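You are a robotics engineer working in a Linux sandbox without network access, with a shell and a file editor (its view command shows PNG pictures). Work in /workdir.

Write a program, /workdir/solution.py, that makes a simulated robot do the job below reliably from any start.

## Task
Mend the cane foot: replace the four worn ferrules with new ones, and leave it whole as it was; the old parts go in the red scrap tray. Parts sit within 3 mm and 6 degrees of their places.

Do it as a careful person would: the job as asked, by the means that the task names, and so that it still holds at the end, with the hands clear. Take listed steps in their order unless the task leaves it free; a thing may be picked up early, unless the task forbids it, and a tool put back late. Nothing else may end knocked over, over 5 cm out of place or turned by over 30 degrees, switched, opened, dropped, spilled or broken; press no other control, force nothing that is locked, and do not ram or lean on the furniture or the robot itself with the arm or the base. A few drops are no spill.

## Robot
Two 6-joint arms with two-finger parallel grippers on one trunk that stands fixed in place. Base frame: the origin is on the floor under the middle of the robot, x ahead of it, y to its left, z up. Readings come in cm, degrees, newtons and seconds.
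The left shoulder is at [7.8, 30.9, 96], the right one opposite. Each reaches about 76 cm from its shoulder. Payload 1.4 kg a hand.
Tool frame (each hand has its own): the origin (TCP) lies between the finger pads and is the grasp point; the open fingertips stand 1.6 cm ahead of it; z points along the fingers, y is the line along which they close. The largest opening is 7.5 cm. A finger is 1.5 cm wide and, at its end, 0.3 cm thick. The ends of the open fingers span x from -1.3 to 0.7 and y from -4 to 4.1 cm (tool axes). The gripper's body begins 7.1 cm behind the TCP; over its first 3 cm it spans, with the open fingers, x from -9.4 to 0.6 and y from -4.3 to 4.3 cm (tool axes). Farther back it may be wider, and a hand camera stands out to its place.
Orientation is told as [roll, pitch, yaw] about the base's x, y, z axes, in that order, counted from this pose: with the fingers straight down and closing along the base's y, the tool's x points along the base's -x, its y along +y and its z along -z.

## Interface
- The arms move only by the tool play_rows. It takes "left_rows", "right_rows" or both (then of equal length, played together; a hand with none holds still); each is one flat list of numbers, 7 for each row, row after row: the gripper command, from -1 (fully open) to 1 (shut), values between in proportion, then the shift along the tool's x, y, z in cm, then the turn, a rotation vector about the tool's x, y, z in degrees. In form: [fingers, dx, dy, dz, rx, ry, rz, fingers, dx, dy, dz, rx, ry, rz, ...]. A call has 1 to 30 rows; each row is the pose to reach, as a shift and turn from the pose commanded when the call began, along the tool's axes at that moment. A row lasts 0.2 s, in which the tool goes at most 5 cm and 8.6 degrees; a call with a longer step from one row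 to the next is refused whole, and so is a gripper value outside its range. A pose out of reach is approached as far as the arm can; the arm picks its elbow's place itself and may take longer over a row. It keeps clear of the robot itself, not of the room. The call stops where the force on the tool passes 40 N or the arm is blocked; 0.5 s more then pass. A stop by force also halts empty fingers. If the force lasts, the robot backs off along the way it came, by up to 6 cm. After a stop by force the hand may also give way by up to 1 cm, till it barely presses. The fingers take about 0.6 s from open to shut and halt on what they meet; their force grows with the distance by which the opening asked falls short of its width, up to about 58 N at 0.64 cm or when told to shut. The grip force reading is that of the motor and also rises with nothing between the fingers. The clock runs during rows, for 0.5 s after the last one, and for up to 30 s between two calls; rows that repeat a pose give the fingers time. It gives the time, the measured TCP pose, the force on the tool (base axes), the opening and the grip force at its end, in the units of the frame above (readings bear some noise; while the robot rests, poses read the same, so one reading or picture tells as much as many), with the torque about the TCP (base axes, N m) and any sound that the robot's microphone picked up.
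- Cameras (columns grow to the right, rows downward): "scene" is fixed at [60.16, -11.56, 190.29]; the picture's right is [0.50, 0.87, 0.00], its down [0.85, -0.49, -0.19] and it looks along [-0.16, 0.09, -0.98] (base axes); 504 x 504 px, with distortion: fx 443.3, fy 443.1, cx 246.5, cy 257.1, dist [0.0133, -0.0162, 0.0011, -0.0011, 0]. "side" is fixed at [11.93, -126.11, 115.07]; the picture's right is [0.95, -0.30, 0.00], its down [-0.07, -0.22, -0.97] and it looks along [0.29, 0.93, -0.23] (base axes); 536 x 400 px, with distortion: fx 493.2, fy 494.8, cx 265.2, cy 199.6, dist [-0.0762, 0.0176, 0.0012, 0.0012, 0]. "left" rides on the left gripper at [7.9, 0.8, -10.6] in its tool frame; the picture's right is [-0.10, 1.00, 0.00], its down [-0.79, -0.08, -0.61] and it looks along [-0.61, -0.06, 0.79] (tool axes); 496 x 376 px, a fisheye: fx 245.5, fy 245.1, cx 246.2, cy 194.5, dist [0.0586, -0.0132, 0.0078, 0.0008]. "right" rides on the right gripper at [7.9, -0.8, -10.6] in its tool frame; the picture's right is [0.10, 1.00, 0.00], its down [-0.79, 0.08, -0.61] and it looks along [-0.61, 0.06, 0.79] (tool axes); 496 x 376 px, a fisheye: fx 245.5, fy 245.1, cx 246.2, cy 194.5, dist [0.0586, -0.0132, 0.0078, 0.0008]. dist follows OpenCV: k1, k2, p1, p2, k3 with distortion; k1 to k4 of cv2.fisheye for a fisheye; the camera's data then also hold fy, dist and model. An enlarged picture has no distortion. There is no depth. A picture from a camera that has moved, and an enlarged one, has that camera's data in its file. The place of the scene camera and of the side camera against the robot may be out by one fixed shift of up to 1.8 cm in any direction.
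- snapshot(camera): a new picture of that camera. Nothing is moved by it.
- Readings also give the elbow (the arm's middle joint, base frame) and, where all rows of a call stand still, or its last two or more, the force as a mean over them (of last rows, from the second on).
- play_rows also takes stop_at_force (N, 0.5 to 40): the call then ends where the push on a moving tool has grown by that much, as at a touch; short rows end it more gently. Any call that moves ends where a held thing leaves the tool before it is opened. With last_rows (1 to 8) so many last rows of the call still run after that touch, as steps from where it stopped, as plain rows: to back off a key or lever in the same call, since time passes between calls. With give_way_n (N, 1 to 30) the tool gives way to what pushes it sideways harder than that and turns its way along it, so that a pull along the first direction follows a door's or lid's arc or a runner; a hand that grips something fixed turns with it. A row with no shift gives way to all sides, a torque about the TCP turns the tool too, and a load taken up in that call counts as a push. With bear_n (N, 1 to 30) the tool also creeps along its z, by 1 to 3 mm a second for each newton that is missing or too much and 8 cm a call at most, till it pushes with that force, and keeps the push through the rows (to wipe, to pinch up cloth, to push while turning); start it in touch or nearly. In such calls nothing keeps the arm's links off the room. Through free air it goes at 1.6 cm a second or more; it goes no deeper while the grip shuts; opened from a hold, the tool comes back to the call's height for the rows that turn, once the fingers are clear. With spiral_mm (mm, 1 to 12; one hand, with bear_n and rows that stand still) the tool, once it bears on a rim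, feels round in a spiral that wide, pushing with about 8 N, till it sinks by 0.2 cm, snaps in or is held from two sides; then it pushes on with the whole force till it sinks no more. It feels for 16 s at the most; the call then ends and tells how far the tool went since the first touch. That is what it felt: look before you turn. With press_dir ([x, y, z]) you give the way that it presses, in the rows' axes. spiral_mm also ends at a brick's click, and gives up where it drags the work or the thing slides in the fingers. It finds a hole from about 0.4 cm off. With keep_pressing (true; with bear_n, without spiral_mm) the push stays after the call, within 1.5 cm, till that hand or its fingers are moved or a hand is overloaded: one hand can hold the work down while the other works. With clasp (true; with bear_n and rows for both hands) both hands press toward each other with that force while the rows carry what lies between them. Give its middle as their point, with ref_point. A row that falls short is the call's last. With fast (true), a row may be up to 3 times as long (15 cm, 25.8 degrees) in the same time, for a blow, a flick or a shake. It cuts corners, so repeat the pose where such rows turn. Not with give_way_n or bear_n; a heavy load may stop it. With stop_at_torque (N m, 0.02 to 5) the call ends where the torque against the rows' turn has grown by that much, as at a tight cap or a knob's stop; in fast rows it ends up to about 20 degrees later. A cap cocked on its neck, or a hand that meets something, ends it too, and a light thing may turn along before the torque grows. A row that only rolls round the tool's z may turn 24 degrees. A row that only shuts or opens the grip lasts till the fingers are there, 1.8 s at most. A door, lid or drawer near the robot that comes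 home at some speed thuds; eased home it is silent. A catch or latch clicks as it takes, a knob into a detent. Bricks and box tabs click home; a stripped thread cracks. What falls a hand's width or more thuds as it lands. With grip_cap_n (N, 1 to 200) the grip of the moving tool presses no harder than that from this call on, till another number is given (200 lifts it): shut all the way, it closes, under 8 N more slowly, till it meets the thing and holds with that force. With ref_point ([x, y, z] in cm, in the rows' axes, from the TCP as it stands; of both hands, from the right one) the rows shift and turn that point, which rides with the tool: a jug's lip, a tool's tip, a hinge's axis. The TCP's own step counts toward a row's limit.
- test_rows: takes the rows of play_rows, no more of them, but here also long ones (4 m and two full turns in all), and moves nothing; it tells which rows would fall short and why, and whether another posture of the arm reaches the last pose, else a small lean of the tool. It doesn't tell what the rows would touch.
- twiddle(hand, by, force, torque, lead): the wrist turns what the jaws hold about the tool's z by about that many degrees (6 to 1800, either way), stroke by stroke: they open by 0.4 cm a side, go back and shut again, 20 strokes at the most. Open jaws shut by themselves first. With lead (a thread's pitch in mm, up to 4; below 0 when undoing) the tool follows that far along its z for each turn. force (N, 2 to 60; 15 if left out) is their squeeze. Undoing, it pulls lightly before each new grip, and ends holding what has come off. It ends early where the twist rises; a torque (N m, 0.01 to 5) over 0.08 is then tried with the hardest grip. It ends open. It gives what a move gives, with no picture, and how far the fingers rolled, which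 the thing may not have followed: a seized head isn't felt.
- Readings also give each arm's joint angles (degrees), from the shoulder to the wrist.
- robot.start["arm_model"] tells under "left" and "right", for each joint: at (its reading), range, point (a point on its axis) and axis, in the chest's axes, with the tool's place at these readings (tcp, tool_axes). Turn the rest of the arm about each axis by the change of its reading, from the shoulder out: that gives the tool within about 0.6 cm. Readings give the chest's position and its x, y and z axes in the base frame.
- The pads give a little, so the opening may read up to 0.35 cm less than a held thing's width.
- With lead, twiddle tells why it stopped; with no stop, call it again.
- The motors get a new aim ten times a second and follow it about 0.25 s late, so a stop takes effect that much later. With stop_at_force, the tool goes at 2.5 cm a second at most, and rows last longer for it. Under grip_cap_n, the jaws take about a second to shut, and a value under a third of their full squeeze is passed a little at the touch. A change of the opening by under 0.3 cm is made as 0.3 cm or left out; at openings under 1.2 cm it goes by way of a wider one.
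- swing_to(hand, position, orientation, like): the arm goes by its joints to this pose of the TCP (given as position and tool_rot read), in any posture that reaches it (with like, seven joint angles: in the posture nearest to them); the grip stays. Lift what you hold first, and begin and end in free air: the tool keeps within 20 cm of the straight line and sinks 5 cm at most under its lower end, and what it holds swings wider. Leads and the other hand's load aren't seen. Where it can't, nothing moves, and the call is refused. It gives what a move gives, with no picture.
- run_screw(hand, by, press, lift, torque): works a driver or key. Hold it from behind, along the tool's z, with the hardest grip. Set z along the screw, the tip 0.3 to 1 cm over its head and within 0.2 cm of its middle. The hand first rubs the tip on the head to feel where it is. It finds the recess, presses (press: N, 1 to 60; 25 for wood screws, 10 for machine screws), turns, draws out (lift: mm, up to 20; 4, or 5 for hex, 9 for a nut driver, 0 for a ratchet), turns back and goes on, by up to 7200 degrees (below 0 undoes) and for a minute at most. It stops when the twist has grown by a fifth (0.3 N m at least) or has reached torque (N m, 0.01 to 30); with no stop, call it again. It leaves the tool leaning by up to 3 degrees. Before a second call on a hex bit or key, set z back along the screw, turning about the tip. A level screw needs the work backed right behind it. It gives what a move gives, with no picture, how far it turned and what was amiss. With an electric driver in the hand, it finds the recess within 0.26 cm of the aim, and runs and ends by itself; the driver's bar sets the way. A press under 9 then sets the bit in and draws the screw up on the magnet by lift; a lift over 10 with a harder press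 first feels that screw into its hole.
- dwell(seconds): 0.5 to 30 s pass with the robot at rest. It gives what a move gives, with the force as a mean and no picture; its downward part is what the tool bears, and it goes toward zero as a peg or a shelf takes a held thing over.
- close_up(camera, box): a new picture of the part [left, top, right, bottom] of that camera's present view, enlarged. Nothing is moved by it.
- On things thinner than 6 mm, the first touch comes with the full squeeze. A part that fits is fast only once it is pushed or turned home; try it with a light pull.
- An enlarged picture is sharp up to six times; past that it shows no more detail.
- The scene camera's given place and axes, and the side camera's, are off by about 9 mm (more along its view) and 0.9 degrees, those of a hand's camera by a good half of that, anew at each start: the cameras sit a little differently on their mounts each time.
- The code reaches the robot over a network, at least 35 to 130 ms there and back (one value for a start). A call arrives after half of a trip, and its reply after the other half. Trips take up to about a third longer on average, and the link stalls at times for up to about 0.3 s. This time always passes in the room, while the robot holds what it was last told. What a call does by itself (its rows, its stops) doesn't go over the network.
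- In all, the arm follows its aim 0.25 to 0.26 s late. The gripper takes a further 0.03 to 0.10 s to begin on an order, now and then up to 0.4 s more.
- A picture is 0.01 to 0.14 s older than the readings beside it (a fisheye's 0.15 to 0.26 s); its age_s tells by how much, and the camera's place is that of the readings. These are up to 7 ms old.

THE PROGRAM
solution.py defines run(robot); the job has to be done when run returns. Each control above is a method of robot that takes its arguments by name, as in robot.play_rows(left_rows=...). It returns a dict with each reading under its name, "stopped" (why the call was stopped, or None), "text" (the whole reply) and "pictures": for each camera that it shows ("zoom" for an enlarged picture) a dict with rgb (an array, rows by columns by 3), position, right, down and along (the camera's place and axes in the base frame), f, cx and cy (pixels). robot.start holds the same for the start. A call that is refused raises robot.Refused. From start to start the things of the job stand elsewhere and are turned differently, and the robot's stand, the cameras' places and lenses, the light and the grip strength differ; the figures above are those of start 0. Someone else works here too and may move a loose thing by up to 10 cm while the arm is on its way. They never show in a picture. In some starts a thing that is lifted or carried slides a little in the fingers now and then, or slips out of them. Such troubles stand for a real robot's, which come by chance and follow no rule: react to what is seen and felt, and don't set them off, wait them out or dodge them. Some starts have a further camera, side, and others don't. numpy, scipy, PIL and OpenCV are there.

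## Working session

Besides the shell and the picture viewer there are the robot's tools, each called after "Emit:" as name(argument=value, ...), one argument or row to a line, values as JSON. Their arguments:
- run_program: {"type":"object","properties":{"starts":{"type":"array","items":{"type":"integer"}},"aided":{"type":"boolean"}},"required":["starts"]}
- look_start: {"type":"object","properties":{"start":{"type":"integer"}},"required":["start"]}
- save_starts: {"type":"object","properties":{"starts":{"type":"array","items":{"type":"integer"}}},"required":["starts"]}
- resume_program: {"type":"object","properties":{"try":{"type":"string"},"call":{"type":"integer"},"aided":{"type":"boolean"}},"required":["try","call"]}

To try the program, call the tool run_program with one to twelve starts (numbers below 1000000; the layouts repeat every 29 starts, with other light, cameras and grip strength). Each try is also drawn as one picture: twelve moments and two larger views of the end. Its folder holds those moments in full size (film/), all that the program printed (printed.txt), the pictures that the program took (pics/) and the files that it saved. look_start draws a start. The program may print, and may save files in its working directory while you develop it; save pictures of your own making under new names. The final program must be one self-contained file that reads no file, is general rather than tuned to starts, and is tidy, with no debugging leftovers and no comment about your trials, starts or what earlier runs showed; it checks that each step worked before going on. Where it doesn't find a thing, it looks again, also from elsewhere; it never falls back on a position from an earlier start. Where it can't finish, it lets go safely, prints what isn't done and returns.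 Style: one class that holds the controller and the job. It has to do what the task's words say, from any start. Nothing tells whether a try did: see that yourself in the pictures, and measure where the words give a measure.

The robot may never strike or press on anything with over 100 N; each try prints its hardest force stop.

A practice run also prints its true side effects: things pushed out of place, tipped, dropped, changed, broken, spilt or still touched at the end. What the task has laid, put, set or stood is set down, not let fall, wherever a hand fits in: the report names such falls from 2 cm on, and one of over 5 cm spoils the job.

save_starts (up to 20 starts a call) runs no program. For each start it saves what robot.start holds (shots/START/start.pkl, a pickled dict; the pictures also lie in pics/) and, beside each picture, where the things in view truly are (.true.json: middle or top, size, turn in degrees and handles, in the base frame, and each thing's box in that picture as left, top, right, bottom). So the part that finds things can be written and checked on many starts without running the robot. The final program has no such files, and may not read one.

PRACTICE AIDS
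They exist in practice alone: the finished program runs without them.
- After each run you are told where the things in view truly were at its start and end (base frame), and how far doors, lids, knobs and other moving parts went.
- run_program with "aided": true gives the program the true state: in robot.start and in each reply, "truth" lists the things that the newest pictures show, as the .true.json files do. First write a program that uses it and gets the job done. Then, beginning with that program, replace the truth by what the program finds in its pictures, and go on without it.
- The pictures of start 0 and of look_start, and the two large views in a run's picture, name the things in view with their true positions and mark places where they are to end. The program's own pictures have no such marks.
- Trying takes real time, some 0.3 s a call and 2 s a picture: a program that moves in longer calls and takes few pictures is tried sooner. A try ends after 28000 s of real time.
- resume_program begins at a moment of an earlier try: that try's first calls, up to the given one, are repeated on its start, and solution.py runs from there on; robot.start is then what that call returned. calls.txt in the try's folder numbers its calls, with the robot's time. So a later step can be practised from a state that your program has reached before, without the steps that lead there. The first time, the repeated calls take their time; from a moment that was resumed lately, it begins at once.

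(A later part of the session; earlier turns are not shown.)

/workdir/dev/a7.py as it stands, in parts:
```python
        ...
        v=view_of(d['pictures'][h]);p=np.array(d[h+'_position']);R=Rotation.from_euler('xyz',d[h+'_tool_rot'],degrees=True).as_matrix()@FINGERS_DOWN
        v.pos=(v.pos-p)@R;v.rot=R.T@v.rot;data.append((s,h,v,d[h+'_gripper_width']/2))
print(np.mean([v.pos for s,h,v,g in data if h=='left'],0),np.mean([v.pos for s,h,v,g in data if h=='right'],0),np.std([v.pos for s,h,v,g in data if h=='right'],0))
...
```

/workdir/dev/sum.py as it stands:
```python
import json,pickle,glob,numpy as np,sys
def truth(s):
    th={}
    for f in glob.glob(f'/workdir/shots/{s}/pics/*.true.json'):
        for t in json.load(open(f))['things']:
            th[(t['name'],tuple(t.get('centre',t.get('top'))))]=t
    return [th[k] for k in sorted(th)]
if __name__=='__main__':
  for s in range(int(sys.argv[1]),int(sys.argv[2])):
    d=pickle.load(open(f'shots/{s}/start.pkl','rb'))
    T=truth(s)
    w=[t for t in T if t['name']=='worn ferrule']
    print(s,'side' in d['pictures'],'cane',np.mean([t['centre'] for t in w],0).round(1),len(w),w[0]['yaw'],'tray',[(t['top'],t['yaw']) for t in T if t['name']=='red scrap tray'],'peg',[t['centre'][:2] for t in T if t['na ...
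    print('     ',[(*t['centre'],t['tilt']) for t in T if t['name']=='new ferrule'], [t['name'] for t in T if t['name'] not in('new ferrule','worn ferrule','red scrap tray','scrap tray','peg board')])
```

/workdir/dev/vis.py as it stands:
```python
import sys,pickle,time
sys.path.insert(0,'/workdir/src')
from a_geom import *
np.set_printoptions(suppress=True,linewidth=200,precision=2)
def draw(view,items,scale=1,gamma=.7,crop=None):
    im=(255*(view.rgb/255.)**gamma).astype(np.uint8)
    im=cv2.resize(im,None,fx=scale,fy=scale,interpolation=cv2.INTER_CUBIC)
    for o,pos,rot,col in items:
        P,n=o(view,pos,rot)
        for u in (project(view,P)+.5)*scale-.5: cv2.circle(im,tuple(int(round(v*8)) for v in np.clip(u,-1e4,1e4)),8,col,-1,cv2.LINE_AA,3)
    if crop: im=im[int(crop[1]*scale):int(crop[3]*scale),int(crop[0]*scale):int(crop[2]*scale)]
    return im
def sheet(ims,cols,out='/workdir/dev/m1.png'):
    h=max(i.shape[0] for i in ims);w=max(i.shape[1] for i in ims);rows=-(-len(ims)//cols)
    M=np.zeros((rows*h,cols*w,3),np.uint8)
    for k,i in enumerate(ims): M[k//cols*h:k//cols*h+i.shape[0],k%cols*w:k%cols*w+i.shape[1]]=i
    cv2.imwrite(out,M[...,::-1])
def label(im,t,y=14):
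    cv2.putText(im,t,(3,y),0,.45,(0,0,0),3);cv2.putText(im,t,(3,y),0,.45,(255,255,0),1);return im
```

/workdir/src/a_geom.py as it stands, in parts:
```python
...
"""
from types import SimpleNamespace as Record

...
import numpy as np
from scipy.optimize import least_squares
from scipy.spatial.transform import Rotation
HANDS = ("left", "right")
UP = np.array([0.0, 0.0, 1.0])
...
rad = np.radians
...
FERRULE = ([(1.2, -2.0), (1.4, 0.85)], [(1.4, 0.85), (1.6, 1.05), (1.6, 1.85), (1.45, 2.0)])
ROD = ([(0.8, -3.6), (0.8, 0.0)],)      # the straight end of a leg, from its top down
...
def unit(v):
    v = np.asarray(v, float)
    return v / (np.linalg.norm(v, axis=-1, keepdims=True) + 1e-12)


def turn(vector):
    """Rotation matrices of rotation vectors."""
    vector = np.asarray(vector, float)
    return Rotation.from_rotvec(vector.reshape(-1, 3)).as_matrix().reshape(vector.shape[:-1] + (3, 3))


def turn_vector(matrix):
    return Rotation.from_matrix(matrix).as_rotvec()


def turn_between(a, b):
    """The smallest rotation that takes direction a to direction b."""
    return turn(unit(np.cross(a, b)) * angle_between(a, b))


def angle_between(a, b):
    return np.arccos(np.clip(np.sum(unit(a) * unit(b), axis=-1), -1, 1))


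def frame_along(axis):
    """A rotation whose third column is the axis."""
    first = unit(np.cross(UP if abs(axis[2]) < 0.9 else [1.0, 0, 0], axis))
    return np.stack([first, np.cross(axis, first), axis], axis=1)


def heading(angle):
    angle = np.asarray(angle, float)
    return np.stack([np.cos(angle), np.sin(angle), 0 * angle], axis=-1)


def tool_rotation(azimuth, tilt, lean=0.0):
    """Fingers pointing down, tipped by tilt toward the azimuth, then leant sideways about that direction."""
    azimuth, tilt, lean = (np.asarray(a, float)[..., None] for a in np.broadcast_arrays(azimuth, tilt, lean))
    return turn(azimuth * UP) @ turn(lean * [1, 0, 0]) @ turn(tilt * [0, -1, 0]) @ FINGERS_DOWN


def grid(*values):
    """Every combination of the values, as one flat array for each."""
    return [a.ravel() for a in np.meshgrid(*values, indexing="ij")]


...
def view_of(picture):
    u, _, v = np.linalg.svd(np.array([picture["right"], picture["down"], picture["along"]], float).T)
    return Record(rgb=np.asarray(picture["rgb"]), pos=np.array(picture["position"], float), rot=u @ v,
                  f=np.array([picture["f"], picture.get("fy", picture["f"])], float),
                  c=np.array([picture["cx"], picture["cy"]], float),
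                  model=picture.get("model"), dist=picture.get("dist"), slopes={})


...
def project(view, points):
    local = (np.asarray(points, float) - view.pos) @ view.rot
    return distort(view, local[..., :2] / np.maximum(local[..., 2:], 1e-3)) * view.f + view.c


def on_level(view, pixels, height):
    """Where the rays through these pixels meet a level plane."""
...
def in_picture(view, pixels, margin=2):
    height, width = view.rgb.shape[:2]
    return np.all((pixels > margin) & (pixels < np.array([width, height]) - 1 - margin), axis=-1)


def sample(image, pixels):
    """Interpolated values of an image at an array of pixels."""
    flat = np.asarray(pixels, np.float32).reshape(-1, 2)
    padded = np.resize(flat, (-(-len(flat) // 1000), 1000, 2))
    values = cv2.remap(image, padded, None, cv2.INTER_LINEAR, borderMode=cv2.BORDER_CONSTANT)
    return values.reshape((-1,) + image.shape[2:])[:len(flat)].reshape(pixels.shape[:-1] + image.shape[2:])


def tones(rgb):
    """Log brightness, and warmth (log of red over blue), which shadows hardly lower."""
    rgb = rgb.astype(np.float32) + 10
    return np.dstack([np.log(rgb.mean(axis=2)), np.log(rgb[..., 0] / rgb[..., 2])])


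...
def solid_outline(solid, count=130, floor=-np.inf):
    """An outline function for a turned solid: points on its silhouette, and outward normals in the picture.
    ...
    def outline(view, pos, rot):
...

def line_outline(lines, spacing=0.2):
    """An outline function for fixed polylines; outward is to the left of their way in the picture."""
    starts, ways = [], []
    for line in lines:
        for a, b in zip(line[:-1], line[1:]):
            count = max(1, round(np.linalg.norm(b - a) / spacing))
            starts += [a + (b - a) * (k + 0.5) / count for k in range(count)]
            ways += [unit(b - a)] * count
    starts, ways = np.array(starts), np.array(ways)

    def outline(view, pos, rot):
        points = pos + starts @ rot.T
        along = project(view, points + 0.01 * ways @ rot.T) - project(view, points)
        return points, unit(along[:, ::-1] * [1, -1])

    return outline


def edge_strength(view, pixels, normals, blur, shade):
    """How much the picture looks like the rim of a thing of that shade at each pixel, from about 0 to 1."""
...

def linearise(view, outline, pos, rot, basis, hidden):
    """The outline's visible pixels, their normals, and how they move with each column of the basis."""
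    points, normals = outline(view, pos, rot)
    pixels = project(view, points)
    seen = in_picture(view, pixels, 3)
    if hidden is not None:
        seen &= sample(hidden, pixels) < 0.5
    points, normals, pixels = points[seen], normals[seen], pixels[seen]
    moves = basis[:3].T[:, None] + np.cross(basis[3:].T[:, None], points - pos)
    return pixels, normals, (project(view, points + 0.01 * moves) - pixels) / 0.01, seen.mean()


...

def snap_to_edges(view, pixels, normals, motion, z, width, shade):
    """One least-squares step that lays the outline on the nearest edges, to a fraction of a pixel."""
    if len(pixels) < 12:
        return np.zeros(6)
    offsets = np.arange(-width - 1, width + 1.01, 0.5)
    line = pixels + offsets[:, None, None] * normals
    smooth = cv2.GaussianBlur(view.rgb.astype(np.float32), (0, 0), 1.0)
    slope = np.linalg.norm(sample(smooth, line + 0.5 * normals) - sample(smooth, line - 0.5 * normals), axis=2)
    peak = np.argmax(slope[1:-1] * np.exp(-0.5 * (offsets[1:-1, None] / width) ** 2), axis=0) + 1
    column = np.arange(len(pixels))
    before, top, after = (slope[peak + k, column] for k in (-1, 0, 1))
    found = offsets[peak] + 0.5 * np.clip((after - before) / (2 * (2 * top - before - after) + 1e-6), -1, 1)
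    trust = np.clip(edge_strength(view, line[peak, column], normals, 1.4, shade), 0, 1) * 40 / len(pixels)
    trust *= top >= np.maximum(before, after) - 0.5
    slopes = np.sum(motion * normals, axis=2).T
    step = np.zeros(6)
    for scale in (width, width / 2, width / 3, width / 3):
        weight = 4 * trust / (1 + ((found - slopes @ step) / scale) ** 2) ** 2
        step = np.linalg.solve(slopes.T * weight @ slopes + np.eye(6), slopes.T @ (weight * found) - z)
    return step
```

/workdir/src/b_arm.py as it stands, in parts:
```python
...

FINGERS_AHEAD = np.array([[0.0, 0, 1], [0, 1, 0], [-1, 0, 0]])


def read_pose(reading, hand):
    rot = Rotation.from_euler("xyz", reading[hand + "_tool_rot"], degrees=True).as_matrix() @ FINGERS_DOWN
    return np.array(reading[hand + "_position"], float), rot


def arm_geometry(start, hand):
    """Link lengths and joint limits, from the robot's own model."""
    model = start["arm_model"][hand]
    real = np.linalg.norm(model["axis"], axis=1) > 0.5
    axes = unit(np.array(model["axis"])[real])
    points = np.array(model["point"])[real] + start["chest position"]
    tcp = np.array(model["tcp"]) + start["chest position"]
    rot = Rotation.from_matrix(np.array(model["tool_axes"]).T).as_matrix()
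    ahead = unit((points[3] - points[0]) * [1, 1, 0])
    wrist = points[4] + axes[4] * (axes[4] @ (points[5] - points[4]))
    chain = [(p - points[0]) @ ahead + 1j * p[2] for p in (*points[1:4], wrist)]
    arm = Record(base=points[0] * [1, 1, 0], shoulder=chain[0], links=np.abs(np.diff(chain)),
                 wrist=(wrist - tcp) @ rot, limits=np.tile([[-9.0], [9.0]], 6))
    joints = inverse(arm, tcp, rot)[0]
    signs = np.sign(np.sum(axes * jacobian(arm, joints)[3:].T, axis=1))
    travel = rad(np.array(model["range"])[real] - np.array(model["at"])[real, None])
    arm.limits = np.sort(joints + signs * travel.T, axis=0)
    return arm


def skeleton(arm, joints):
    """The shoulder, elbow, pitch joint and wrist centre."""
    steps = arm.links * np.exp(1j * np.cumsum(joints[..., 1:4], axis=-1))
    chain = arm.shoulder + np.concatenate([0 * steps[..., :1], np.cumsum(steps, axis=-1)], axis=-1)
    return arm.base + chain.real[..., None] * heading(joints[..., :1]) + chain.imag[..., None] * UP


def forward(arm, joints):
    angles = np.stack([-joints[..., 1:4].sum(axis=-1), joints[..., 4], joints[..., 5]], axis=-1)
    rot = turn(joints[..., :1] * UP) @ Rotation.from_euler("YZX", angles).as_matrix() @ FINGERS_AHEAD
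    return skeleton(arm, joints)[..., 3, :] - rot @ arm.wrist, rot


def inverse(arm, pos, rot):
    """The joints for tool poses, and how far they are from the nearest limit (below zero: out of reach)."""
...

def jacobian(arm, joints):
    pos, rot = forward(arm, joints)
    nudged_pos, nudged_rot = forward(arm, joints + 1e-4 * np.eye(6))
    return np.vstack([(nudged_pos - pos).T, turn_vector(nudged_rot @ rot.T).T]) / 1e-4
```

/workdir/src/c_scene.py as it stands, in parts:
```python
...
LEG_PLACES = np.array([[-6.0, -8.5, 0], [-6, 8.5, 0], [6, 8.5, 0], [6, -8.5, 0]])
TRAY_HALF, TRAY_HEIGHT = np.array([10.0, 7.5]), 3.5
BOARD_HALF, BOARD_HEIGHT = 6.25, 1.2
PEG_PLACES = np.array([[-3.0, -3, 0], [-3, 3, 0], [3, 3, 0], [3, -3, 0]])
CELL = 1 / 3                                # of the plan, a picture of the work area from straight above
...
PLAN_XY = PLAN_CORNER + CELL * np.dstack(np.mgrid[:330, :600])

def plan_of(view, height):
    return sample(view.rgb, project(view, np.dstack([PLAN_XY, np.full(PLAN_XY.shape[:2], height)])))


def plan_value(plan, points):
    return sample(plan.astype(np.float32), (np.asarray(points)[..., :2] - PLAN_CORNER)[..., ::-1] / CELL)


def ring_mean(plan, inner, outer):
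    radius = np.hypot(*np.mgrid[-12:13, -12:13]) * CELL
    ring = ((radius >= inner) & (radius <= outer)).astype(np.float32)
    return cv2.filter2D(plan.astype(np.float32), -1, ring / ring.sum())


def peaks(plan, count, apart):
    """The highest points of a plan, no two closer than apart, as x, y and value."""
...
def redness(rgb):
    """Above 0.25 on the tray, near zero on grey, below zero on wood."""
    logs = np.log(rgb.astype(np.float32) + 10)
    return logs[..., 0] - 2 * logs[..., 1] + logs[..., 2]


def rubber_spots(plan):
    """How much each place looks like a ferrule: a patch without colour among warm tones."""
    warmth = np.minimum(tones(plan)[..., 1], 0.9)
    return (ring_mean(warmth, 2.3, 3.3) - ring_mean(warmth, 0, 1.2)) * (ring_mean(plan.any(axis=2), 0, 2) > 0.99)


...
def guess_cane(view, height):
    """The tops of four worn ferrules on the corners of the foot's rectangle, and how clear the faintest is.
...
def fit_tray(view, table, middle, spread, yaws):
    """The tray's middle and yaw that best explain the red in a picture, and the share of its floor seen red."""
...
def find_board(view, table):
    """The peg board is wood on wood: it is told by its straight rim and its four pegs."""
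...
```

```bash
cd /workdir; cat > src/d_plan.py <<'E'
from c_scene import *


# ---------------------------------------------------------------- room for the hand

FOOT_HEIGHT, SOCKET_DEPTH = 12.4, 2.8       # table to a seated ferrule's top; how deep a leg goes into it
FULL_OPENING = 7.5
HOVER = 5.0                                 # how far above a grasp the hand stops to look
PINCH = np.array([-0.2, 0.0, 0.7])          # where the pads meet a ferrule, in the tool frame
HEAD = 1.4                                  # the middle of a ferrule's head, along its axis

# Balls (x, y, z, radius) that cover the hand, in the tool frame. A finger's y counts from its pad.
FINGER_BALLS = np.array([
    (-0.35, 0.15, 1.35, 0.25), (0.35, 0.15, 1.3, 0.25), (-1.2, 0.2, 0.4, 0.35), (0.35, 0.2, 0.2, 0.35),
    (-2.2, 0.4, -1.2, 0.55), (0.1, 0.4, -1.2, 0.6), (-3.2, 0.7, -3.0, 0.8), (-0.3, 0.8, -3.0, 1.0),
    (-1.0, 1.9, -5.8, 1.8), (-4.4, 1.2, -5.6, 1.4), (-8.2, 0.6, -6.5, 1.1)])
BODY_BALLS = np.array([(x, y, -8.7, 1.9) for x in (-7.6, -4.4, -1.2) for y in (-2.6, 2.6)] + [
    (-4.4, 0, -12, 3.2), (2, 0, -12, 0.7), (5, 0, -12, 0.7), (9, 0, -12, 2.3)])


def arm_balls(arm, joints, opening, hold=None):
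    """Balls that cover the hand, what it holds, and the arm; the last three are the upper arm's."""
    finger = FINGER_BALLS + [0, opening / 2, 0, 0]
    load = [] if hold is None else [(*(hold.pos + s * hold.axis), 1.6) for s in (-1, 1)]
    hand = np.vstack([finger, finger * [1, -1, 1, 1], *load, BODY_BALLS])
    doubt = 0.06 * np.maximum(np.linalg.norm(hand[:, :3], axis=1) - 2, 0)
    pos, rot = forward(arm, joints)
    shoulder, elbow, neck, wrist = np.moveaxis(skeleton(arm, joints), -2, 0)
    pitch = joints[..., 1:4].sum(axis=-1)[..., None]
    motor = wrist + 5.5 * (np.cos(pitch) * UP - np.sin(pitch) * heading(joints[..., 0]))
    links = [wrist, motor, *np.linspace(neck, elbow, 5), *np.linspace(elbow, shoulder, 4)[1:]]
    centres = np.concatenate([pos[..., None, :] + hand[:, :3] @ np.swapaxes(rot, -1, -2), np.stack(links, axis=-2)], -2)
    return centres, np.r_[hand[:, 3] + doubt, 4.5, 5.0, [6.0] * 5, [5.0] * 3]


def block(pos, half, rot=np.eye(3), rounding=0.0, soft=False):
    """A rounded box that is in the way. Touching a soft one does no harm, but may spoil a grasp."""
    return Record(pos=np.asarray(pos, float), half=np.asarray(half, float), rot=rot, rounding=rounding, soft=soft)


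def bar(a, b, radius, soft=False):
    return block((a + b) / 2, [0, 0, np.linalg.norm(b - a) / 2], frame_along(unit(b - a)), radius, soft)


def distance_to(obstacle, points):
    beyond = np.abs((points - obstacle.pos) @ obstacle.rot) - obstacle.half
    x, y, z = np.moveaxis(beyond, -1, 0)
    outside = np.maximum(beyond, 0)
    inside = np.minimum(np.maximum(np.maximum(x, y), z), 0)
    return np.sqrt(np.einsum("...i,...i", outside, outside)) + inside - obstacle.rounding


def gaps(room, arm, joints, opening, hold=None):
    """For each posture, the smallest gaps to the table, to hard things and to soft things."""
    centres, radii = arm_balls(arm, joints, opening, hold)
    camera, upper_arm = centres[:, -11], centres[:, -4:]
    hard = np.linalg.norm(upper_arm - camera[:, None], axis=2).min(axis=1) - 7.5
    centres, radii = centres[:, :-3], radii[:-3]
    height = centres[..., 2] - room.table
    soft = np.min((height - 2.5 * plan_value(room.paper, centres)) / 2.7 - radii, axis=1)
    for obstacle in room.blocks:
        near = distance_to(obstacle, centres) - radii if obstacle.half.max() > 30 else None
        if near is None:
            which = np.flatnonzero(distance_to(obstacle, centres[:, -15]) < 24)
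            near = distance_to(obstacle, centres[which]) - radii
        else:
            which = slice(None)
        least = soft if obstacle.soft else hard
        least[which] = np.minimum(least[which], near.min(axis=1))
    return np.min(height - radii, axis=1), hard, soft


def pose_costs(room, arm, pos, rot, opening, rises=(0, HOVER / 2, HOVER)):
    """How awkward each tool pose is, the way straight down to it included; infinite where it can't be done."""
    costs = np.full(len(pos), np.inf)
    which = np.flatnonzero((rot[:, 2, 2] < -np.cos(rad(66))) & (np.abs(rot[:, 2, 1]) < 0.3))
    joints, margin = inverse(arm, pos[which] + np.multiply.outer(rises, UP)[:, None], rot[which])
    margin = margin.min(axis=0)
    reached = margin > rad(4)
    if not reached.any():
        return costs
    which, joints, margin = which[reached], joints[:, reached], margin[reached]
    table, hard, soft = (gap.reshape(len(rises), -1).min(axis=0) for gap in gaps(room, arm, joints.reshape(-1, 6), opening))
    cost = (3 * np.maximum(1 - margin / rad(16), 0) ** 2 + 4 * np.maximum(0.55 - table, 0)
            + 3 * np.maximum(1 - hard / 2, 0) ** 2 + 2 * np.maximum(0.7 - soft, 0)
            + 3 * np.abs(rot[which, 2, 1]) + (rot[which, 2, 0] + 0.25) ** 2 + 0.1 * joints[0, :, 5] ** 2)
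    costs[which] = np.where((table > 0.15) & (hard > 0), cost, np.inf)
    return costs


def hold_across(slope, place=HEAD, pinch=PINCH):
    """A ferrule between the pads; it would stand mouth down with the tool tilted by slope."""
    axis = -np.array([np.sin(slope), 0, np.cos(slope)])
    return Record(pos=pinch - place * axis, axis=axis, width=3.2, cost=0.0 if place == HEAD else 1.5)


HOLDS = ([hold_across(slope, place) for place in (HEAD, -0.4) for slope in rad(np.arange(-180, 180, 5))]
         + [Record(pos=PINCH, axis=np.array([0.0, side, 0]), width=4.0, cost=1.0) for side in (-1, 1)])


def tool_poses(hold, places, axes):
    """The tool poses that put a held ferrule at each place with each axis: one for every roll about that axis."""
    first = unit(np.cross([0, 1.0, 0] if abs(hold.axis[1]) < 0.7 else UP, hold.axis))
    inside = np.stack([np.cross(hold.axis, first), -first, hold.axis])
    rot = frame_along(axes)[:, None] @ (turn(rad(np.arange(0, 360, 7.5))[:, None] * UP) @ inside)
    return places[:, None] - rot @ hold.pos, rot


def best_poses(room, arm, holds, places, axes, **how):
    """For each hold and each pose of the ferrule: the least cost, and the tool pose that has it."""
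    pos, rot = (np.array(part) for part in zip(*(tool_poses(hold, places, axes) for hold in holds)))
    costs = np.empty(pos.shape[:3])
    for width in {hold.width for hold in holds}:
        some = np.array([hold.width == width for hold in holds])
        costs[some] = pose_costs(room, arm, pos[some].reshape(-1, 3), rot[some].reshape(-1, 3, 3), width + 1.6,
                                 **how).reshape(costs[some].shape)
    best = (*np.indices(costs.shape[:2]), np.argmin(costs, axis=2))
    return costs[best], pos[best], rot[best]


def ferrule_axis(way, tilt):
    way, tilt = np.broadcast_arrays(way, tilt)
    return np.sin(tilt)[..., None] * heading(way) + np.cos(tilt)[..., None] * UP


def resting_height(axis):
    """How high a ferrule's middle is when its lowest point touches the ground."""
    radius, place = np.concatenate(FERRULE).T
    return np.max(radius * np.hypot(axis[..., :1], axis[..., 1:2]) - place * axis[..., 2:], axis=-1)
E
python - <<'E'
s=open('/workdir/src/a_geom.py').read()
s=s.replace('''    """A rotation whose third column is the axis."""
    first = unit(np.cross(UP if abs(axis[2]) < 0.9 else [1.0, 0, 0], axis))
    return np.stack([first, np.cross(axis, first), axis], axis=1)''','''    """Rotations whose third column is the axis, and whose first is level."""
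    first = unit(np.cross(UP + [1e-6, 0, 0], axis))
    return np.stack([first, np.cross(axis, first), axis], axis=-1)''')
open('/workdir/src/a_geom.py','w').write(s)
E
python dev/sum.py 0 1 >/dev/null; python - <<'E'
import sys;sys.path.insert(0,'/workdir/dev')
from sum import truth
for s in (0,1,4,12,27): print([(t['centre'],t['yaw'],t['tilt'],[k for k in t if k not in('name','centre','size','yaw','tilt','foot_top_z','box')]) for t in truth(s) if t['name'] in('new ferrule','peg board','cane leaflet')])
E
```

```text
[([41.2, 43.3, 75.4], 124.0, 82, []), ([47.9, 19.8, 75.4], 174.0, 82, []), ([51.4, 45.6, 75.4], 38.0, 82, []), ([60.8, -2.0, 75.4], -102.0, 82, []), ([48.9, 34.3, 75.3], -91.0, 0, [])]
[([42.3, 17.0, 75.4], -179.0, 82, []), ([44.5, 47.8, 76.1], 104.0, 112, []), ([51.6, 19.8, 75.4], -137.0, 82, []), ([53.4, 54.0, 75.4], 108.0, 82, []), ([52.4, 42.8, 75.3], -71.0, 0, [])]
[([66.1, 53.9, 87.3], -46.0, 0, []), ([8.9, 57.0, 76.0], 89.0, 59, []), ([22.0, 45.8, 75.4], -53.0, 81, []), ([23.6, 62.5, 75.4], -174.0, 82, []), ([28.9, 29.8, 75.4], -102.0, 82, []), ([15.0, 52.3, 75.3], -41.0, 0, [])]
[([44.4, 44.6, 75.4], 148.0, 82, []), ([46.1, 23.8, 76.0], -128.0, 180, []), ([47.0, 4.4, 75.4], -73.0, 82, []), ([63.8, 3.3, 75.4], -136.0, 82, []), ([53.5, 29.1, 75.3], -59.0, 0, [])]
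[([40.4, 31.7, 75.4], 147.0, 82, []), ([50.3, 39.6, 76.0], 117.0, 107, []), ([51.8, 9.5, 75.4], 127.0, 82, []), ([59.0, 12.9, 75.4], -176.0, 81, []), ([52.2, 31.4, 75.3], -102.0, 0, [])]
```

```bash
cd /workdir; python - <<'E'
s=open('src/a_geom.py').read()
a=s.index('def linearise');b=s.index('def snap_to_edges')
s=s[:a]+'''def linearise(view, outline, pos, rot, basis):
    """The outline's visible pixels, their normals, how they move with each column of the basis, and their share."""
    points, normals = outline(view, pos, rot)
    pixels = project(view, points)
    seen = in_picture(view, pixels, 3) & (sample(view.hidden, pixels) < 0.5)
    points, normals, pixels = points[seen], normals[seen], pixels[seen]
    moves = basis[:3].T[:, None] + np.cross(basis[3:].T[:, None], points - pos)
    return pixels, normals, (project(view, points + 0.01 * moves) - pixels) / 0.01, seen.mean()


def fit_outline(view, outline, pos, rots, spread, lean, shade, frame=np.eye(3), tries=3):
    """The pose near pos and one of the rots at which the outline best follows the picture's edges.

    spread (cm) and lean (radians) tell how unsure the given pose is along and about the frame's axes.
    The result's score is about 1 for a crisp, whole outline."""
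    rng = np.random.default_rng(0)
    basis = block_diag(frame * spread, frame * lean)

    def posed(rot, z):
        change = basis @ z
        return pos + change[:3], turn(change[3:]) @ rot

    def search(rot, z, offsets, blur):
        pixels, normals, motion, _ = linearise(view, outline, *posed(rot, z), basis)
        if len(pixels) < 12:
            return z + offsets, np.full(len(offsets), -1.0), np.zeros((len(offsets), 2))
        some = slice(None, None, max(1, len(pixels) // 50))
        moved = (offsets @ motion[:, some].reshape(6, -1)).reshape(len(offsets), -1, 2)
        score = edge_strength(view, pixels[some] + moved, normals[some], blur, shade).mean(axis=1)
        return z + offsets, score - 0.006 * np.sum((z + offsets) ** 2, axis=1), moved.mean(axis=1)

    pixels, _, motion, _ = linearise(view, outline, pos, rots[0], basis)
    best = Record(pos=pos, rot=rots[0], axis=rots[0][:, 2], score=0.0, rank=-1.0)
    if len(pixels) < 12:
        return best
    reach = np.sqrt(np.mean(np.sum(motion ** 2, axis=2), axis=1)) + 1e-6
    coarse = float(np.clip(reach.max() / 7, 1.5, np.ptp(pixels, axis=0).max() / 18 + 1.5))
    offsets = rng.normal(size=(max(1200, 7000 // len(rots)), 6)) * np.where(reach > 0.6 * reach.max(), 1.5, 0.9)
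    zs, scores, shifts = map(np.concatenate, zip(*(search(rot, np.zeros(6), offsets, coarse) for rot in rots)))
    rots = np.repeat(rots, len(offsets), axis=0)
    for _ in range(tries):
        first = int(np.argmax(scores))
        z, rot, cloud = zs[first], rots[first], np.diag(np.minimum(1.0, 2.5 * coarse / reach))
        scores[(np.linalg.norm(shifts - shifts[first], axis=1) < 3 * coarse) & (rots[:, :, 2] @ rot[:, 2] > 0.8)] = -9
        for blur in np.geomspace(coarse, 1.4, 5):
            tried, score, _ = search(rot, z, rng.normal(size=(500, len(cloud))) @ cloud, blur)
            elite = tried[np.argsort(-score)[:25]]
            z = elite[:8].mean(axis=0)
            cloud = np.vstack([(elite - z) / 4, np.diag(np.minimum(0.3, 0.3 * blur / reach))])
        for width in (4.0, 3.0, 2.0, 2.0):
            z = z + snap_to_edges(view, *linearise(view, outline, *posed(rot, z), basis)[:3], z, width, shade)
        place, rot = posed(rot, z)
        pixels, normals, _, seen = linearise(view, outline, place, rot, basis)
        if len(pixels) >= 12:
            score = float(edge_strength(view, pixels, normals, 1.4, shade).mean()) * min(1.0, seen / 0.45)
            if score - 0.004 * z @ z > best.rank:
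                best = Record(pos=place, rot=rot, axis=rot[:, 2], score=score, rank=score - 0.004 * z @ z)
    return best


'''+s[b:]
s=s.replace('from scipy.optimize import least_squares','from scipy.linalg import block_diag')
s=s.replace('''model=picture.get("model"), dist=picture.get("dist"), slopes={})''','''model=picture.get("model"), dist=picture.get("dist"), slopes={},
                  hidden=np.zeros(np.shape(picture["rgb"])[:2], np.float32))''')
s=s.replace('''    flat = np.asarray(pixels, np.float32).reshape(-1, 2)
''','''    flat = np.clip(pixels, -9999, 9999).astype(np.float32).reshape(-1, 2)
''')
s=s.replace('''def line_outline(''','''def joined_outline(*outlines):
    return lambda view, pos, rot: tuple(map(np.concatenate, zip(*(outline(view, pos, rot) for outline in outlines))))


def line_outline(''')
open('src/a_geom.py','w').write(s)

s=open('src/c_scene.py').read()
s=s.replace('''def rubber_spots(plan):
    """How much each place looks like a ferrule: a patch without colour among warm tones."""
    warmth = np.minimum(tones(plan)[..., 1], 0.9)
    return (ring_mean(warmth, 2.3, 3.3) - ring_mean(warmth, 0, 1.2)) * (ring_mean(plan.any(axis=2), 0, 2) > 0.99)
''','''def depth_inside(mask):
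    """How far each place of a plan lies inside a region; below zero outside it."""
    mask = mask.astype(np.uint8)
    inside, outside = (np.minimum(cv2.distanceTransform(m, cv2.DIST_L2, 5), 999) for m in (mask, 1 - mask))
    return CELL * (inside - outside)


def largest_region(mask):
    count, labels, stats, _ = cv2.connectedComponentsWithStats(mask.astype(np.uint8))
    return labels == 1 + np.argmax(stats[1:, cv2.CC_STAT_AREA]) if count > 1 else labels > 0


def filled_hull(mask):
    filled = np.zeros(mask.shape, np.uint8)
    if mask.any():
        cv2.fillConvexPoly(filled, cv2.convexHull(cv2.findNonZero(mask.astype(np.uint8))), 1)
    return filled > 0


def table_regions(view, table):
    """How deep each place lies inside the table's top, and inside the leaflet that stands on it."""
    plan = plan_of(view, table)
    light, warmth = np.moveaxis(tones(plan), 2, 0)
    wood = (warmth > 0.55) & (redness(plan) < -0.05)
    lit = np.percentile(light[wood], 80)
    top = filled_hull(largest_region(ring_mean(wood & (light > lit - 0.5), 0, 1) > 0.95))
    pale = (warmth < 0.5) & (light > lit - 0.3) & (plan_of(view, table, view.hidden) < 0.5)
    printed = ring_mean(pale, 0, 3) * ring_mean(pale & (light > ring_mean(light, 0, 1) + 0.08), 0, 4)
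    paper = filled_hull(largest_region(ring_mean(pale & top & (ring_mean(printed > 0.04, 0, 4) > 0.1), 0, 1) > 0.7))
    return depth_inside(top), depth_inside(paper)


def rubber_spots(plan):
    """How much each place looks like a ferrule: a patch without colour, and no glint, among warm tones."""
    light, warmth = np.moveaxis(tones(plan), 2, 0)
    warmth = np.minimum(warmth, 0.9)
    glint = np.maximum(ring_mean(light, 0, 1.2) - ring_mean(light, 2.3, 3.3) - 0.1, 0)
    contrast = ring_mean(warmth, 2.3, 3.3) - ring_mean(warmth, 0, 1.2) - 2 * glint
    return contrast * np.minimum(ring_mean(warmth > 0.55, 2.3, 4) / 0.7, 1) * (ring_mean(plan.any(axis=2), 0, 2) > 0.99)


def looks_worn(view, ferrule):
    """Worn ferrules are grey, hardly darker than the table; new ones are black."""
    ways = heading(rad(np.arange(0, 360, 15)))
    light = tones(view.rgb)[..., 0]
    own, around = (sample(light, project(view, ferrule.pos + reach * ways)) for reach in (0.8, 2.8))
    return bool(np.median(own) - np.percentile(around, 60) > -0.5)
''')
s=s.replace('''def plan_of(view, height):
    return sample(view.rgb, project(view, np.dstack([PLAN_XY, np.full(PLAN_XY.shape[:2], height)])))''','''def plan_of(view, height, image=None):
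    points = np.dstack([PLAN_XY, np.full(PLAN_XY.shape[:2], height)])
    return sample(view.rgb if image is None else image, project(view, points))''')
open('src/c_scene.py','w').write(s)
E
cat > dev/c3.py <<'E'
from vis import *
from d_plan import *
from sum import truth
ims=[]
for s in map(int,sys.argv[1:]):
    d=pickle.load(open(f'/workdir/shots/{s}/start.pkl','rb'));v=view_of(d['pictures']['scene'])
    for h in HANDS:
        a=arm_geometry(d,h);c,r=arm_balls(a,inverse(a,*read_pose(d,h))[0],7.5)
        for u,k in zip(project(v,c),v.f[0]*(r+1)/((c-v.pos)@v.rot[:,2])): cv2.circle(v.hidden,(int(u[0]),int(u[1])),int(k),1.,-1)
    top,paper=table_regions(v,74.)
    im=plan_of(v,74.).copy();im[np.abs(top)<.4]=(0,255,0);im[np.abs(paper)<.4]=(0,0,255);im[np.abs(plan_of(v,74.,v.hidden)-.5)<.45]=(255,0,255)
    for x,y,val in peaks(rubber_spots(plan_of(v,75.5))*(top>-15),10,2.8):
        if val>.25: cv2.circle(im,(int((y+100)*3),int((x+15)*3)),int(val*20),(0,255,255),1)
    ims.append(label(np.ascontiguousarray(im[::-1,::-1][10:290,60:550]),str(s)))
sheet(ims,3)
E
cd dev; python c3.py 0 3 4 10 11 14 15 18 26 28 33 23 36 38 39
```

```text
(no output)
```

View /workdir/dev/m1.png

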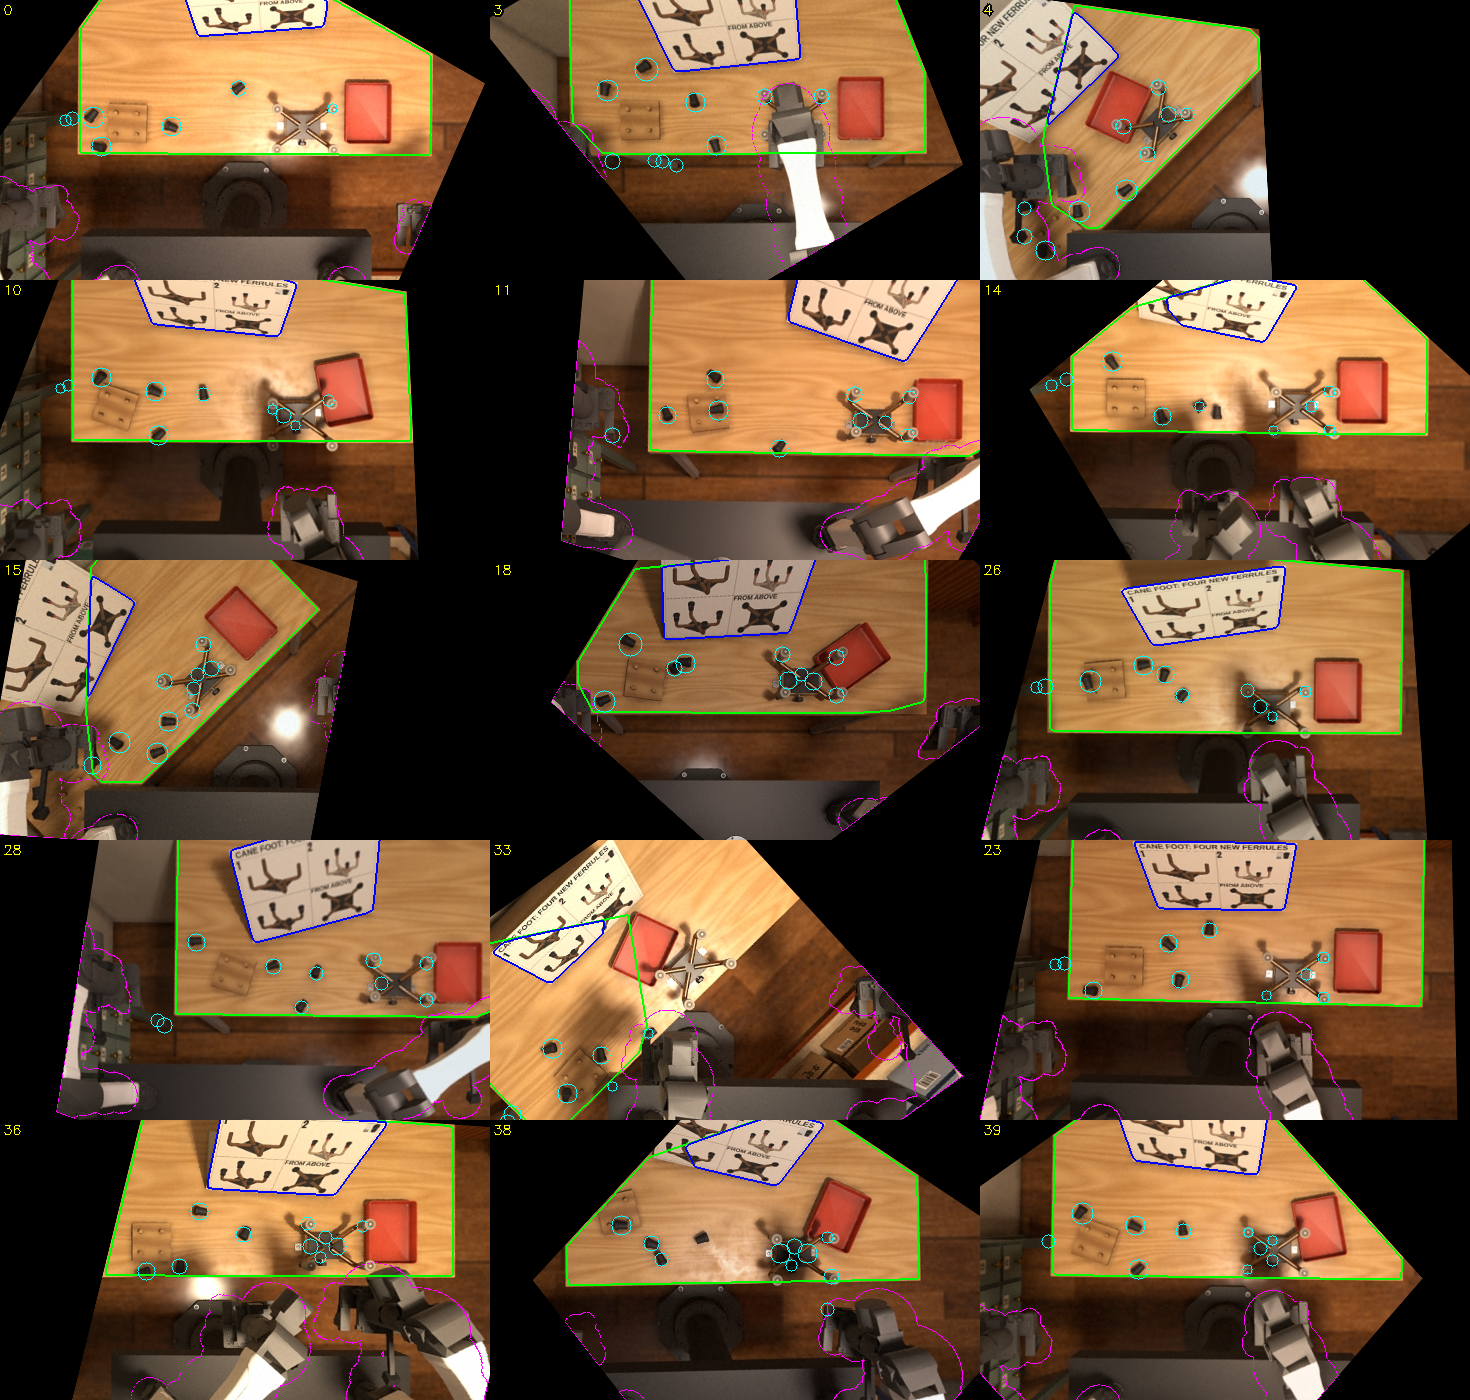

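```bash
cd /workdir; python - <<'E'
s=open('src/c_scene.py').read()
s=s.replace('''    top = filled_hull(largest_region(ring_mean(wood & (light > lit - 0.5), 0, 1) > 0.95))
''','''    wood = ring_mean(wood & (light > lit - 0.5), 0, 2) > 0.95
    top = depth_inside(filled_hull(wood & largest_region(depth_inside(wood) > -10))) > -1.5
''')
a=s.index('def rubber_spots');b=s.index('def looks_worn')
s=s[:a]+'''def rubber_spots(plan):
    """How much each place looks like a ferrule: a dull or dark patch among warm or bright tones."""
    light, warmth = np.moveaxis(tones(plan), 2, 0)
    darker, duller = (ring_mean(tone, 2.3, 3.3) - ring_mean(tone, 0, 1.2) for tone in (light, np.minimum(warmth, 0.9)))
    contrast = duller + 0.25 * np.minimum(darker, 1) + 2 * np.minimum(darker + 0.1, 0)
    ground = ring_mean((warmth > 0.55) | (light > np.percentile(light, 90)), 2.3, 4)
    return contrast * np.minimum(ground / 0.7, 1) * (ring_mean(plan.any(axis=2), 0, 2) > 0.99)


'''+s[b:]
open('src/c_scene.py','w').write(s)
s=open('src/d_plan.py').read()
a=s.index('    for obstacle in room.blocks');b=s.index('    return np.min(height - radii')
s=s[:a]+'''    for obstacle in room.blocks:
        which = np.flatnonzero(distance_to(obstacle, centres[:, -12]) < 25)
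        least = soft if obstacle.soft else hard
        least[which] = np.minimum(least[which], np.min(distance_to(obstacle, centres[which]) - radii, axis=1))
'''+s[b:]
s+='''

def route(room, arm, goal):
    """The stretches of a short, safe way from the arm's posture to the goal, or None."""
    def ways_out(joints):
        pos, rot = forward(arm, joints)
        rises = np.array([3.0, 7, 12, 18])[:, None]
        raised, margin = inverse(arm, pos + rises * UP - rises ** 2 / 40 * heading(joints[0]), np.tile(rot, (4, 1, 1)))
        return [joints, *raised[margin > 0], np.r_[joints[0], TUCKED]]

    corners = np.array([(arm.joints, a, b, goal) for a in ways_out(arm.joints) for b in ways_out(goal)])
    stretches = [np.linspace(corners[:, k], corners[:, k + 1], count, axis=1) for k, count in enumerate((8, 30, 8))]
    paths = np.concatenate(stretches, axis=1)
    gap = np.min(gaps(room, arm, paths.reshape(-1, 6), arm.opening, arm.hold), axis=0).reshape(len(paths), -1)
    lengths = row_counts(arm, paths)
    cost = np.sum(lengths * (1 + 12 * np.exp(-np.maximum(gap[:, 1:], -5) / 0.8)), axis=1)
    best = int(np.argmin(cost))
    if gap[best].min() < min(0, gap[best, 0], gap[best, -1]) - 0.7:
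        return None
    return [stretch[best] for stretch in stretches if np.ptp(stretch[best], axis=0).max() > 1e-6]
'''
open('src/d_plan.py','w').write(s)
s=open('src/b_arm.py').read()
s=s.replace('''FINGERS_AHEAD = np.array([[0.0, 0, 1], [0, 1, 0], [-1, 0, 0]])
''','''FINGERS_AHEAD = np.array([[0.0, 0, 1], [0, 1, 0], [-1, 0, 0]])
TUCKED = rad([108, -95, -85, 0, 0])                 # all joints but the bearing, with the hand drawn in
FRICTION = rad([0.35, 0.8, 0.85, 1.1, 0.6, 0.6])    # how far a moving joint trails its command, to begin with
''')
s=s.replace('''    angles = np.stack([-joints[..., 1:4].sum(axis=-1), joints[..., 4], joints[..., 5]], axis=-1)
    rot = turn(joints[..., :1] * UP) @ Rotation.from_euler("YZX", angles).as_matrix() @ FINGERS_AHEAD
''','''    angles = np.stack([-joints[..., 1:4].sum(axis=-1), joints[..., 4], joints[..., 5]], axis=-1)
    wrist = Rotation.from_euler("YZX", angles.reshape(-1, 3)).as_matrix().reshape(angles.shape + (3,))
    rot = turn(joints[..., :1] * UP) @ wrist @ FINGERS_AHEAD
''')
a=s.index('def jacobian')
s=s[:a]+'''def row_counts(arm, path):
    """How many rows each step of a path of postures takes at full speed."""
    pos, rot = forward(arm, path)
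    cosine = (np.sum(rot[..., 1:, :, :] * rot[..., :-1, :, :], axis=(-1, -2)) - 1) / 2
    return np.maximum(np.linalg.norm(np.diff(pos, axis=-2), axis=-1) / 4.2, np.arccos(np.clip(cosine, -1, 1)) / rad(7.4))


def paced(arm, path, pace):
    """One posture for each row along a path, setting off and arriving gently."""
    if len(path) == 2:
        path = np.linspace(*path, 8)
    run = np.r_[0, np.cumsum(row_counts(arm, path))] / pace
    for count in range(1, 999):
        rows = np.arange(count)
        strides = np.minimum(1, np.minimum((rows + 1) / 1.5, (count - rows) / 2.5))
        if strides.sum() >= run[-1]:
            break
    return np.stack([np.interp(np.cumsum(strides) / strides.sum() * run[-1], run, joint) for joint in path.T], axis=1)
'''
s=s.replace('''    signs = np.sign(np.sum(axes * jacobian(arm, joints)[3:].T, axis=1))
''','''    signs = np.sign(np.sum(axes * turn_vector(forward(arm, joints + 0.01 * np.eye(6))[1] @ rot.T), axis=1))
''')
open('src/b_arm.py','w').write(s)
E
cat > src/e_job.py <<'E'
from d_plan import *


# ---------------------------------------------------------------- what the hand cameras see

# A finger's outline (x, distance out from the pad, z): along the curved edge, over the tip, up the back.
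FINGER_EDGE = np.array([(-4.43, 0, -3.8), (-3.04, 0, -1.7), (-1.64, 0, 0.4), (-0.51, 0, 1.6), (0.55, 0, 1.49),
                        (0.55, 0.27, 1.48), (0.7, 0.43, -0.5), (0.7, 0.92, -2.2), (0.7, 1.64, -3.8)])
FINGER_ROOT = np.array([(0.7, 3.7, -7), (0.7, 0, -7), (-9, 0, -5.7)])
FERRULE_OUTLINE = solid_outline(FERRULE)
ROD_OUTLINE = joined_outline(solid_outline(ROD, 90, floor=-3.0), solid_outline(([(0.72, 0.0)],), 50))
ANY_WAY = frame_along(np.vstack([ferrule_axis(*grid(rad(np.arange(0, 360, 20)), [rad(82)])),
                                 ferrule_axis(*grid(rad(np.arange(0, 360, 30)), rad([58, 110]))), UP, -UP]))


def calibrate_lens(picture, pos, rot, opening):
    """The hand camera's pose in the tool frame: as given, and as the fingers in its picture show it to be."""
    lens = view_of(picture)
    lens.pos, lens.rot = (lens.pos - pos) @ rot, rot.T @ lens.rot
    given = lens.pos, lens.rot
    finger = FINGER_EDGE + [0, opening / 2, 0]
    fit = fit_outline(lens, line_outline([finger, finger[::-1] * [1, -1, 1]]), np.zeros(3), [np.eye(3)],
                      0.4, rad(0.5), "black")
    if fit.score > 0.35:
        lens.pos, lens.rot = (lens.pos - fit.pos) @ fit.rot, fit.rot.T @ lens.rot
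    return given, lens


def cover_hull(view, corners):
    """Marks a convex thing as hiding what lies behind it."""
    edges = np.linspace(corners[:, None], corners[None], 6).reshape(-1, 3)
    cv2.fillConvexPoly(view.hidden, cv2.convexHull(np.clip(project(view, edges), -9999, 9999).astype(np.int32)), 1.0)


def arm_shadow(view, arm, joints):
    """The pixels of a fixed camera that an arm would cover."""
    centres, radii = arm_balls(arm, joints, arm.opening, arm.hold)
    sizes = view.f[0] * (radii + 1) / np.maximum((centres - view.pos) @ view.rot[:, 2], 5)
    covered = np.zeros_like(view.hidden)
    for (u, v), size in zip(np.clip(project(view, centres), -9999, 9999), sizes):
        cv2.circle(covered, (int(u), int(v)), int(size), 1.0, -1)
    return covered


class CaneMender:
    """Leads both arms and does the job with them. A step that goes wrong raises RuntimeError and is taken anew."""

    def __init__(self, robot):
        self.robot = robot
        self.reading = robot.start
        self.chest = np.array(robot.start["chest position"], float)
        self.arms = [self.wake(hand) for hand in HANDS]
        self.views = {name: view_of(picture) for name, picture in robot.start["pictures"].items()}
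        self.scene_shift = np.zeros(3)      # how far the scene camera is from its given place
        self.table = self.chest[2] - 22     # a usual working height, until the cane foot is measured
        self.tabletop, self.paper = table_regions(self.views["scene"], self.table)
        self.fitter = self.cane = self.tray = self.board = None
        self.legs, self.loose = [], []
        self.survey_due = False

    def wake(self, hand):
        arm = arm_geometry(self.robot.start, hand)
        pos, rot = read_pose(self.robot.start, hand)
        arm.name, arm.opening, arm.hold, arm.parked = hand, FULL_OPENING, None, False
        arm.aim = arm.joints = inverse(arm, pos, rot)[0]
        arm.sag, arm.way, arm.friction = np.zeros(6), np.zeros(6), FRICTION.copy()
        arm.mount, arm.lens = calibrate_lens(self.robot.start["pictures"][hand], pos, rot, self.width(arm))
        return arm

    # ------------------------------------------------------------ moving

    def pose(self, arm):
        return read_pose(self.reading, arm.name)

    def width(self, arm):
        return self.reading[arm.name + "_gripper_width"]

    def send(self, arm, aims):
        """Plays one row for each commanded posture. Tells whether all of them ran."""
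        fingers = float(np.clip(1 - 2 * arm.opening / FULL_OPENING, -1, 1))
        for first in range(0, len(aims), 30):
            here, frame = forward(arm, arm.aim)
            pos, rot = forward(arm, aims[first:first + 30])
            rows = np.c_[np.full(len(pos), fingers), (pos - here) @ frame, np.degrees(turn_vector(frame.T @ rot))]
            self.reading = self.robot.play_rows(**{arm.name + "_rows": rows.ravel().tolist()})
            arm.joints, arm.aim = inverse(arm, *self.pose(arm))[0], aims[first:first + 30][-1]
            if self.reading["stopped"]:
                arm.aim, arm.way = arm.joints + arm.sag, np.zeros(6)
                return False
        return True

    def follow(self, arm, stretches, pace=1.0, touch=False):
        """Leads the arm through stretches of postures, commanding ahead of them by what the joints will trail.

        Where no touch is expected, the trailing is learnt from where the arm comes to rest, and a stop is an error."""
        before, aims = arm.joints, [arm.aim]
        for stretch in stretches:
            path = [aims[-1]]
            for joints in stretch:
                if joints is not before:
                    arm.way = np.clip(arm.way + (joints - before) / rad(0.1), -1, 1)
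                path.append(joints + arm.sag + arm.friction * arm.way)
                before = joints
            aims += list(paced(arm, np.array(path), pace))
        arm.parked = False
        through = self.send(arm, np.array(aims[1:] + aims[-1:]))
        if not touch:
            if not through:
                raise RuntimeError(f"the {arm.name} arm was stopped: {self.reading['stopped']}")
            miss = np.clip(before - arm.joints, -rad(1.5), rad(1.5))
            arm.sag = np.clip(arm.sag + 0.45 * miss, -rad(4), rad(4))
            arm.friction = np.clip(arm.friction + 0.15 * miss * arm.way, 0.3 * FRICTION, 3 * FRICTION)
        return through

    def move(self, arm, pos, rot=None, **how):
        """Takes the tool straight to a pose nearby."""
        here, frame = self.pose(arm)
        parts = np.linspace(0, 1, 7)[1:, None]
        rots = turn(parts * turn_vector((frame if rot is None else rot) @ frame.T)) @ frame
        return self.follow(arm, [inverse(arm, here + parts * (pos - here), rots)[0]], **how)

    def lift(self, arm, height=HOVER):
        pos, _ = self.pose(arm)
        self.move(arm, pos + height * UP, pace=0.6)

    def grip(self, arm, opening):
        arm.opening = opening
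        self.send(arm, np.array([arm.aim] * 2))

    def travel(self, arm, goal, without=()):
        """Takes the arm to a posture, round whatever is in the way."""
        other = self.arms[arm is self.arms[0]]
        room = self.room(without)
        centres, radii = arm_balls(other, other.joints, other.opening)
        room.blocks += [block(centre, [0, 0, 0], rounding=radius + 3) for centre, radius in zip(centres[-24::2], radii[-24::2])]
        stretches = route(room, arm, goal)
        if stretches is None:
            raise RuntimeError(f"no free way for the {arm.name} arm")
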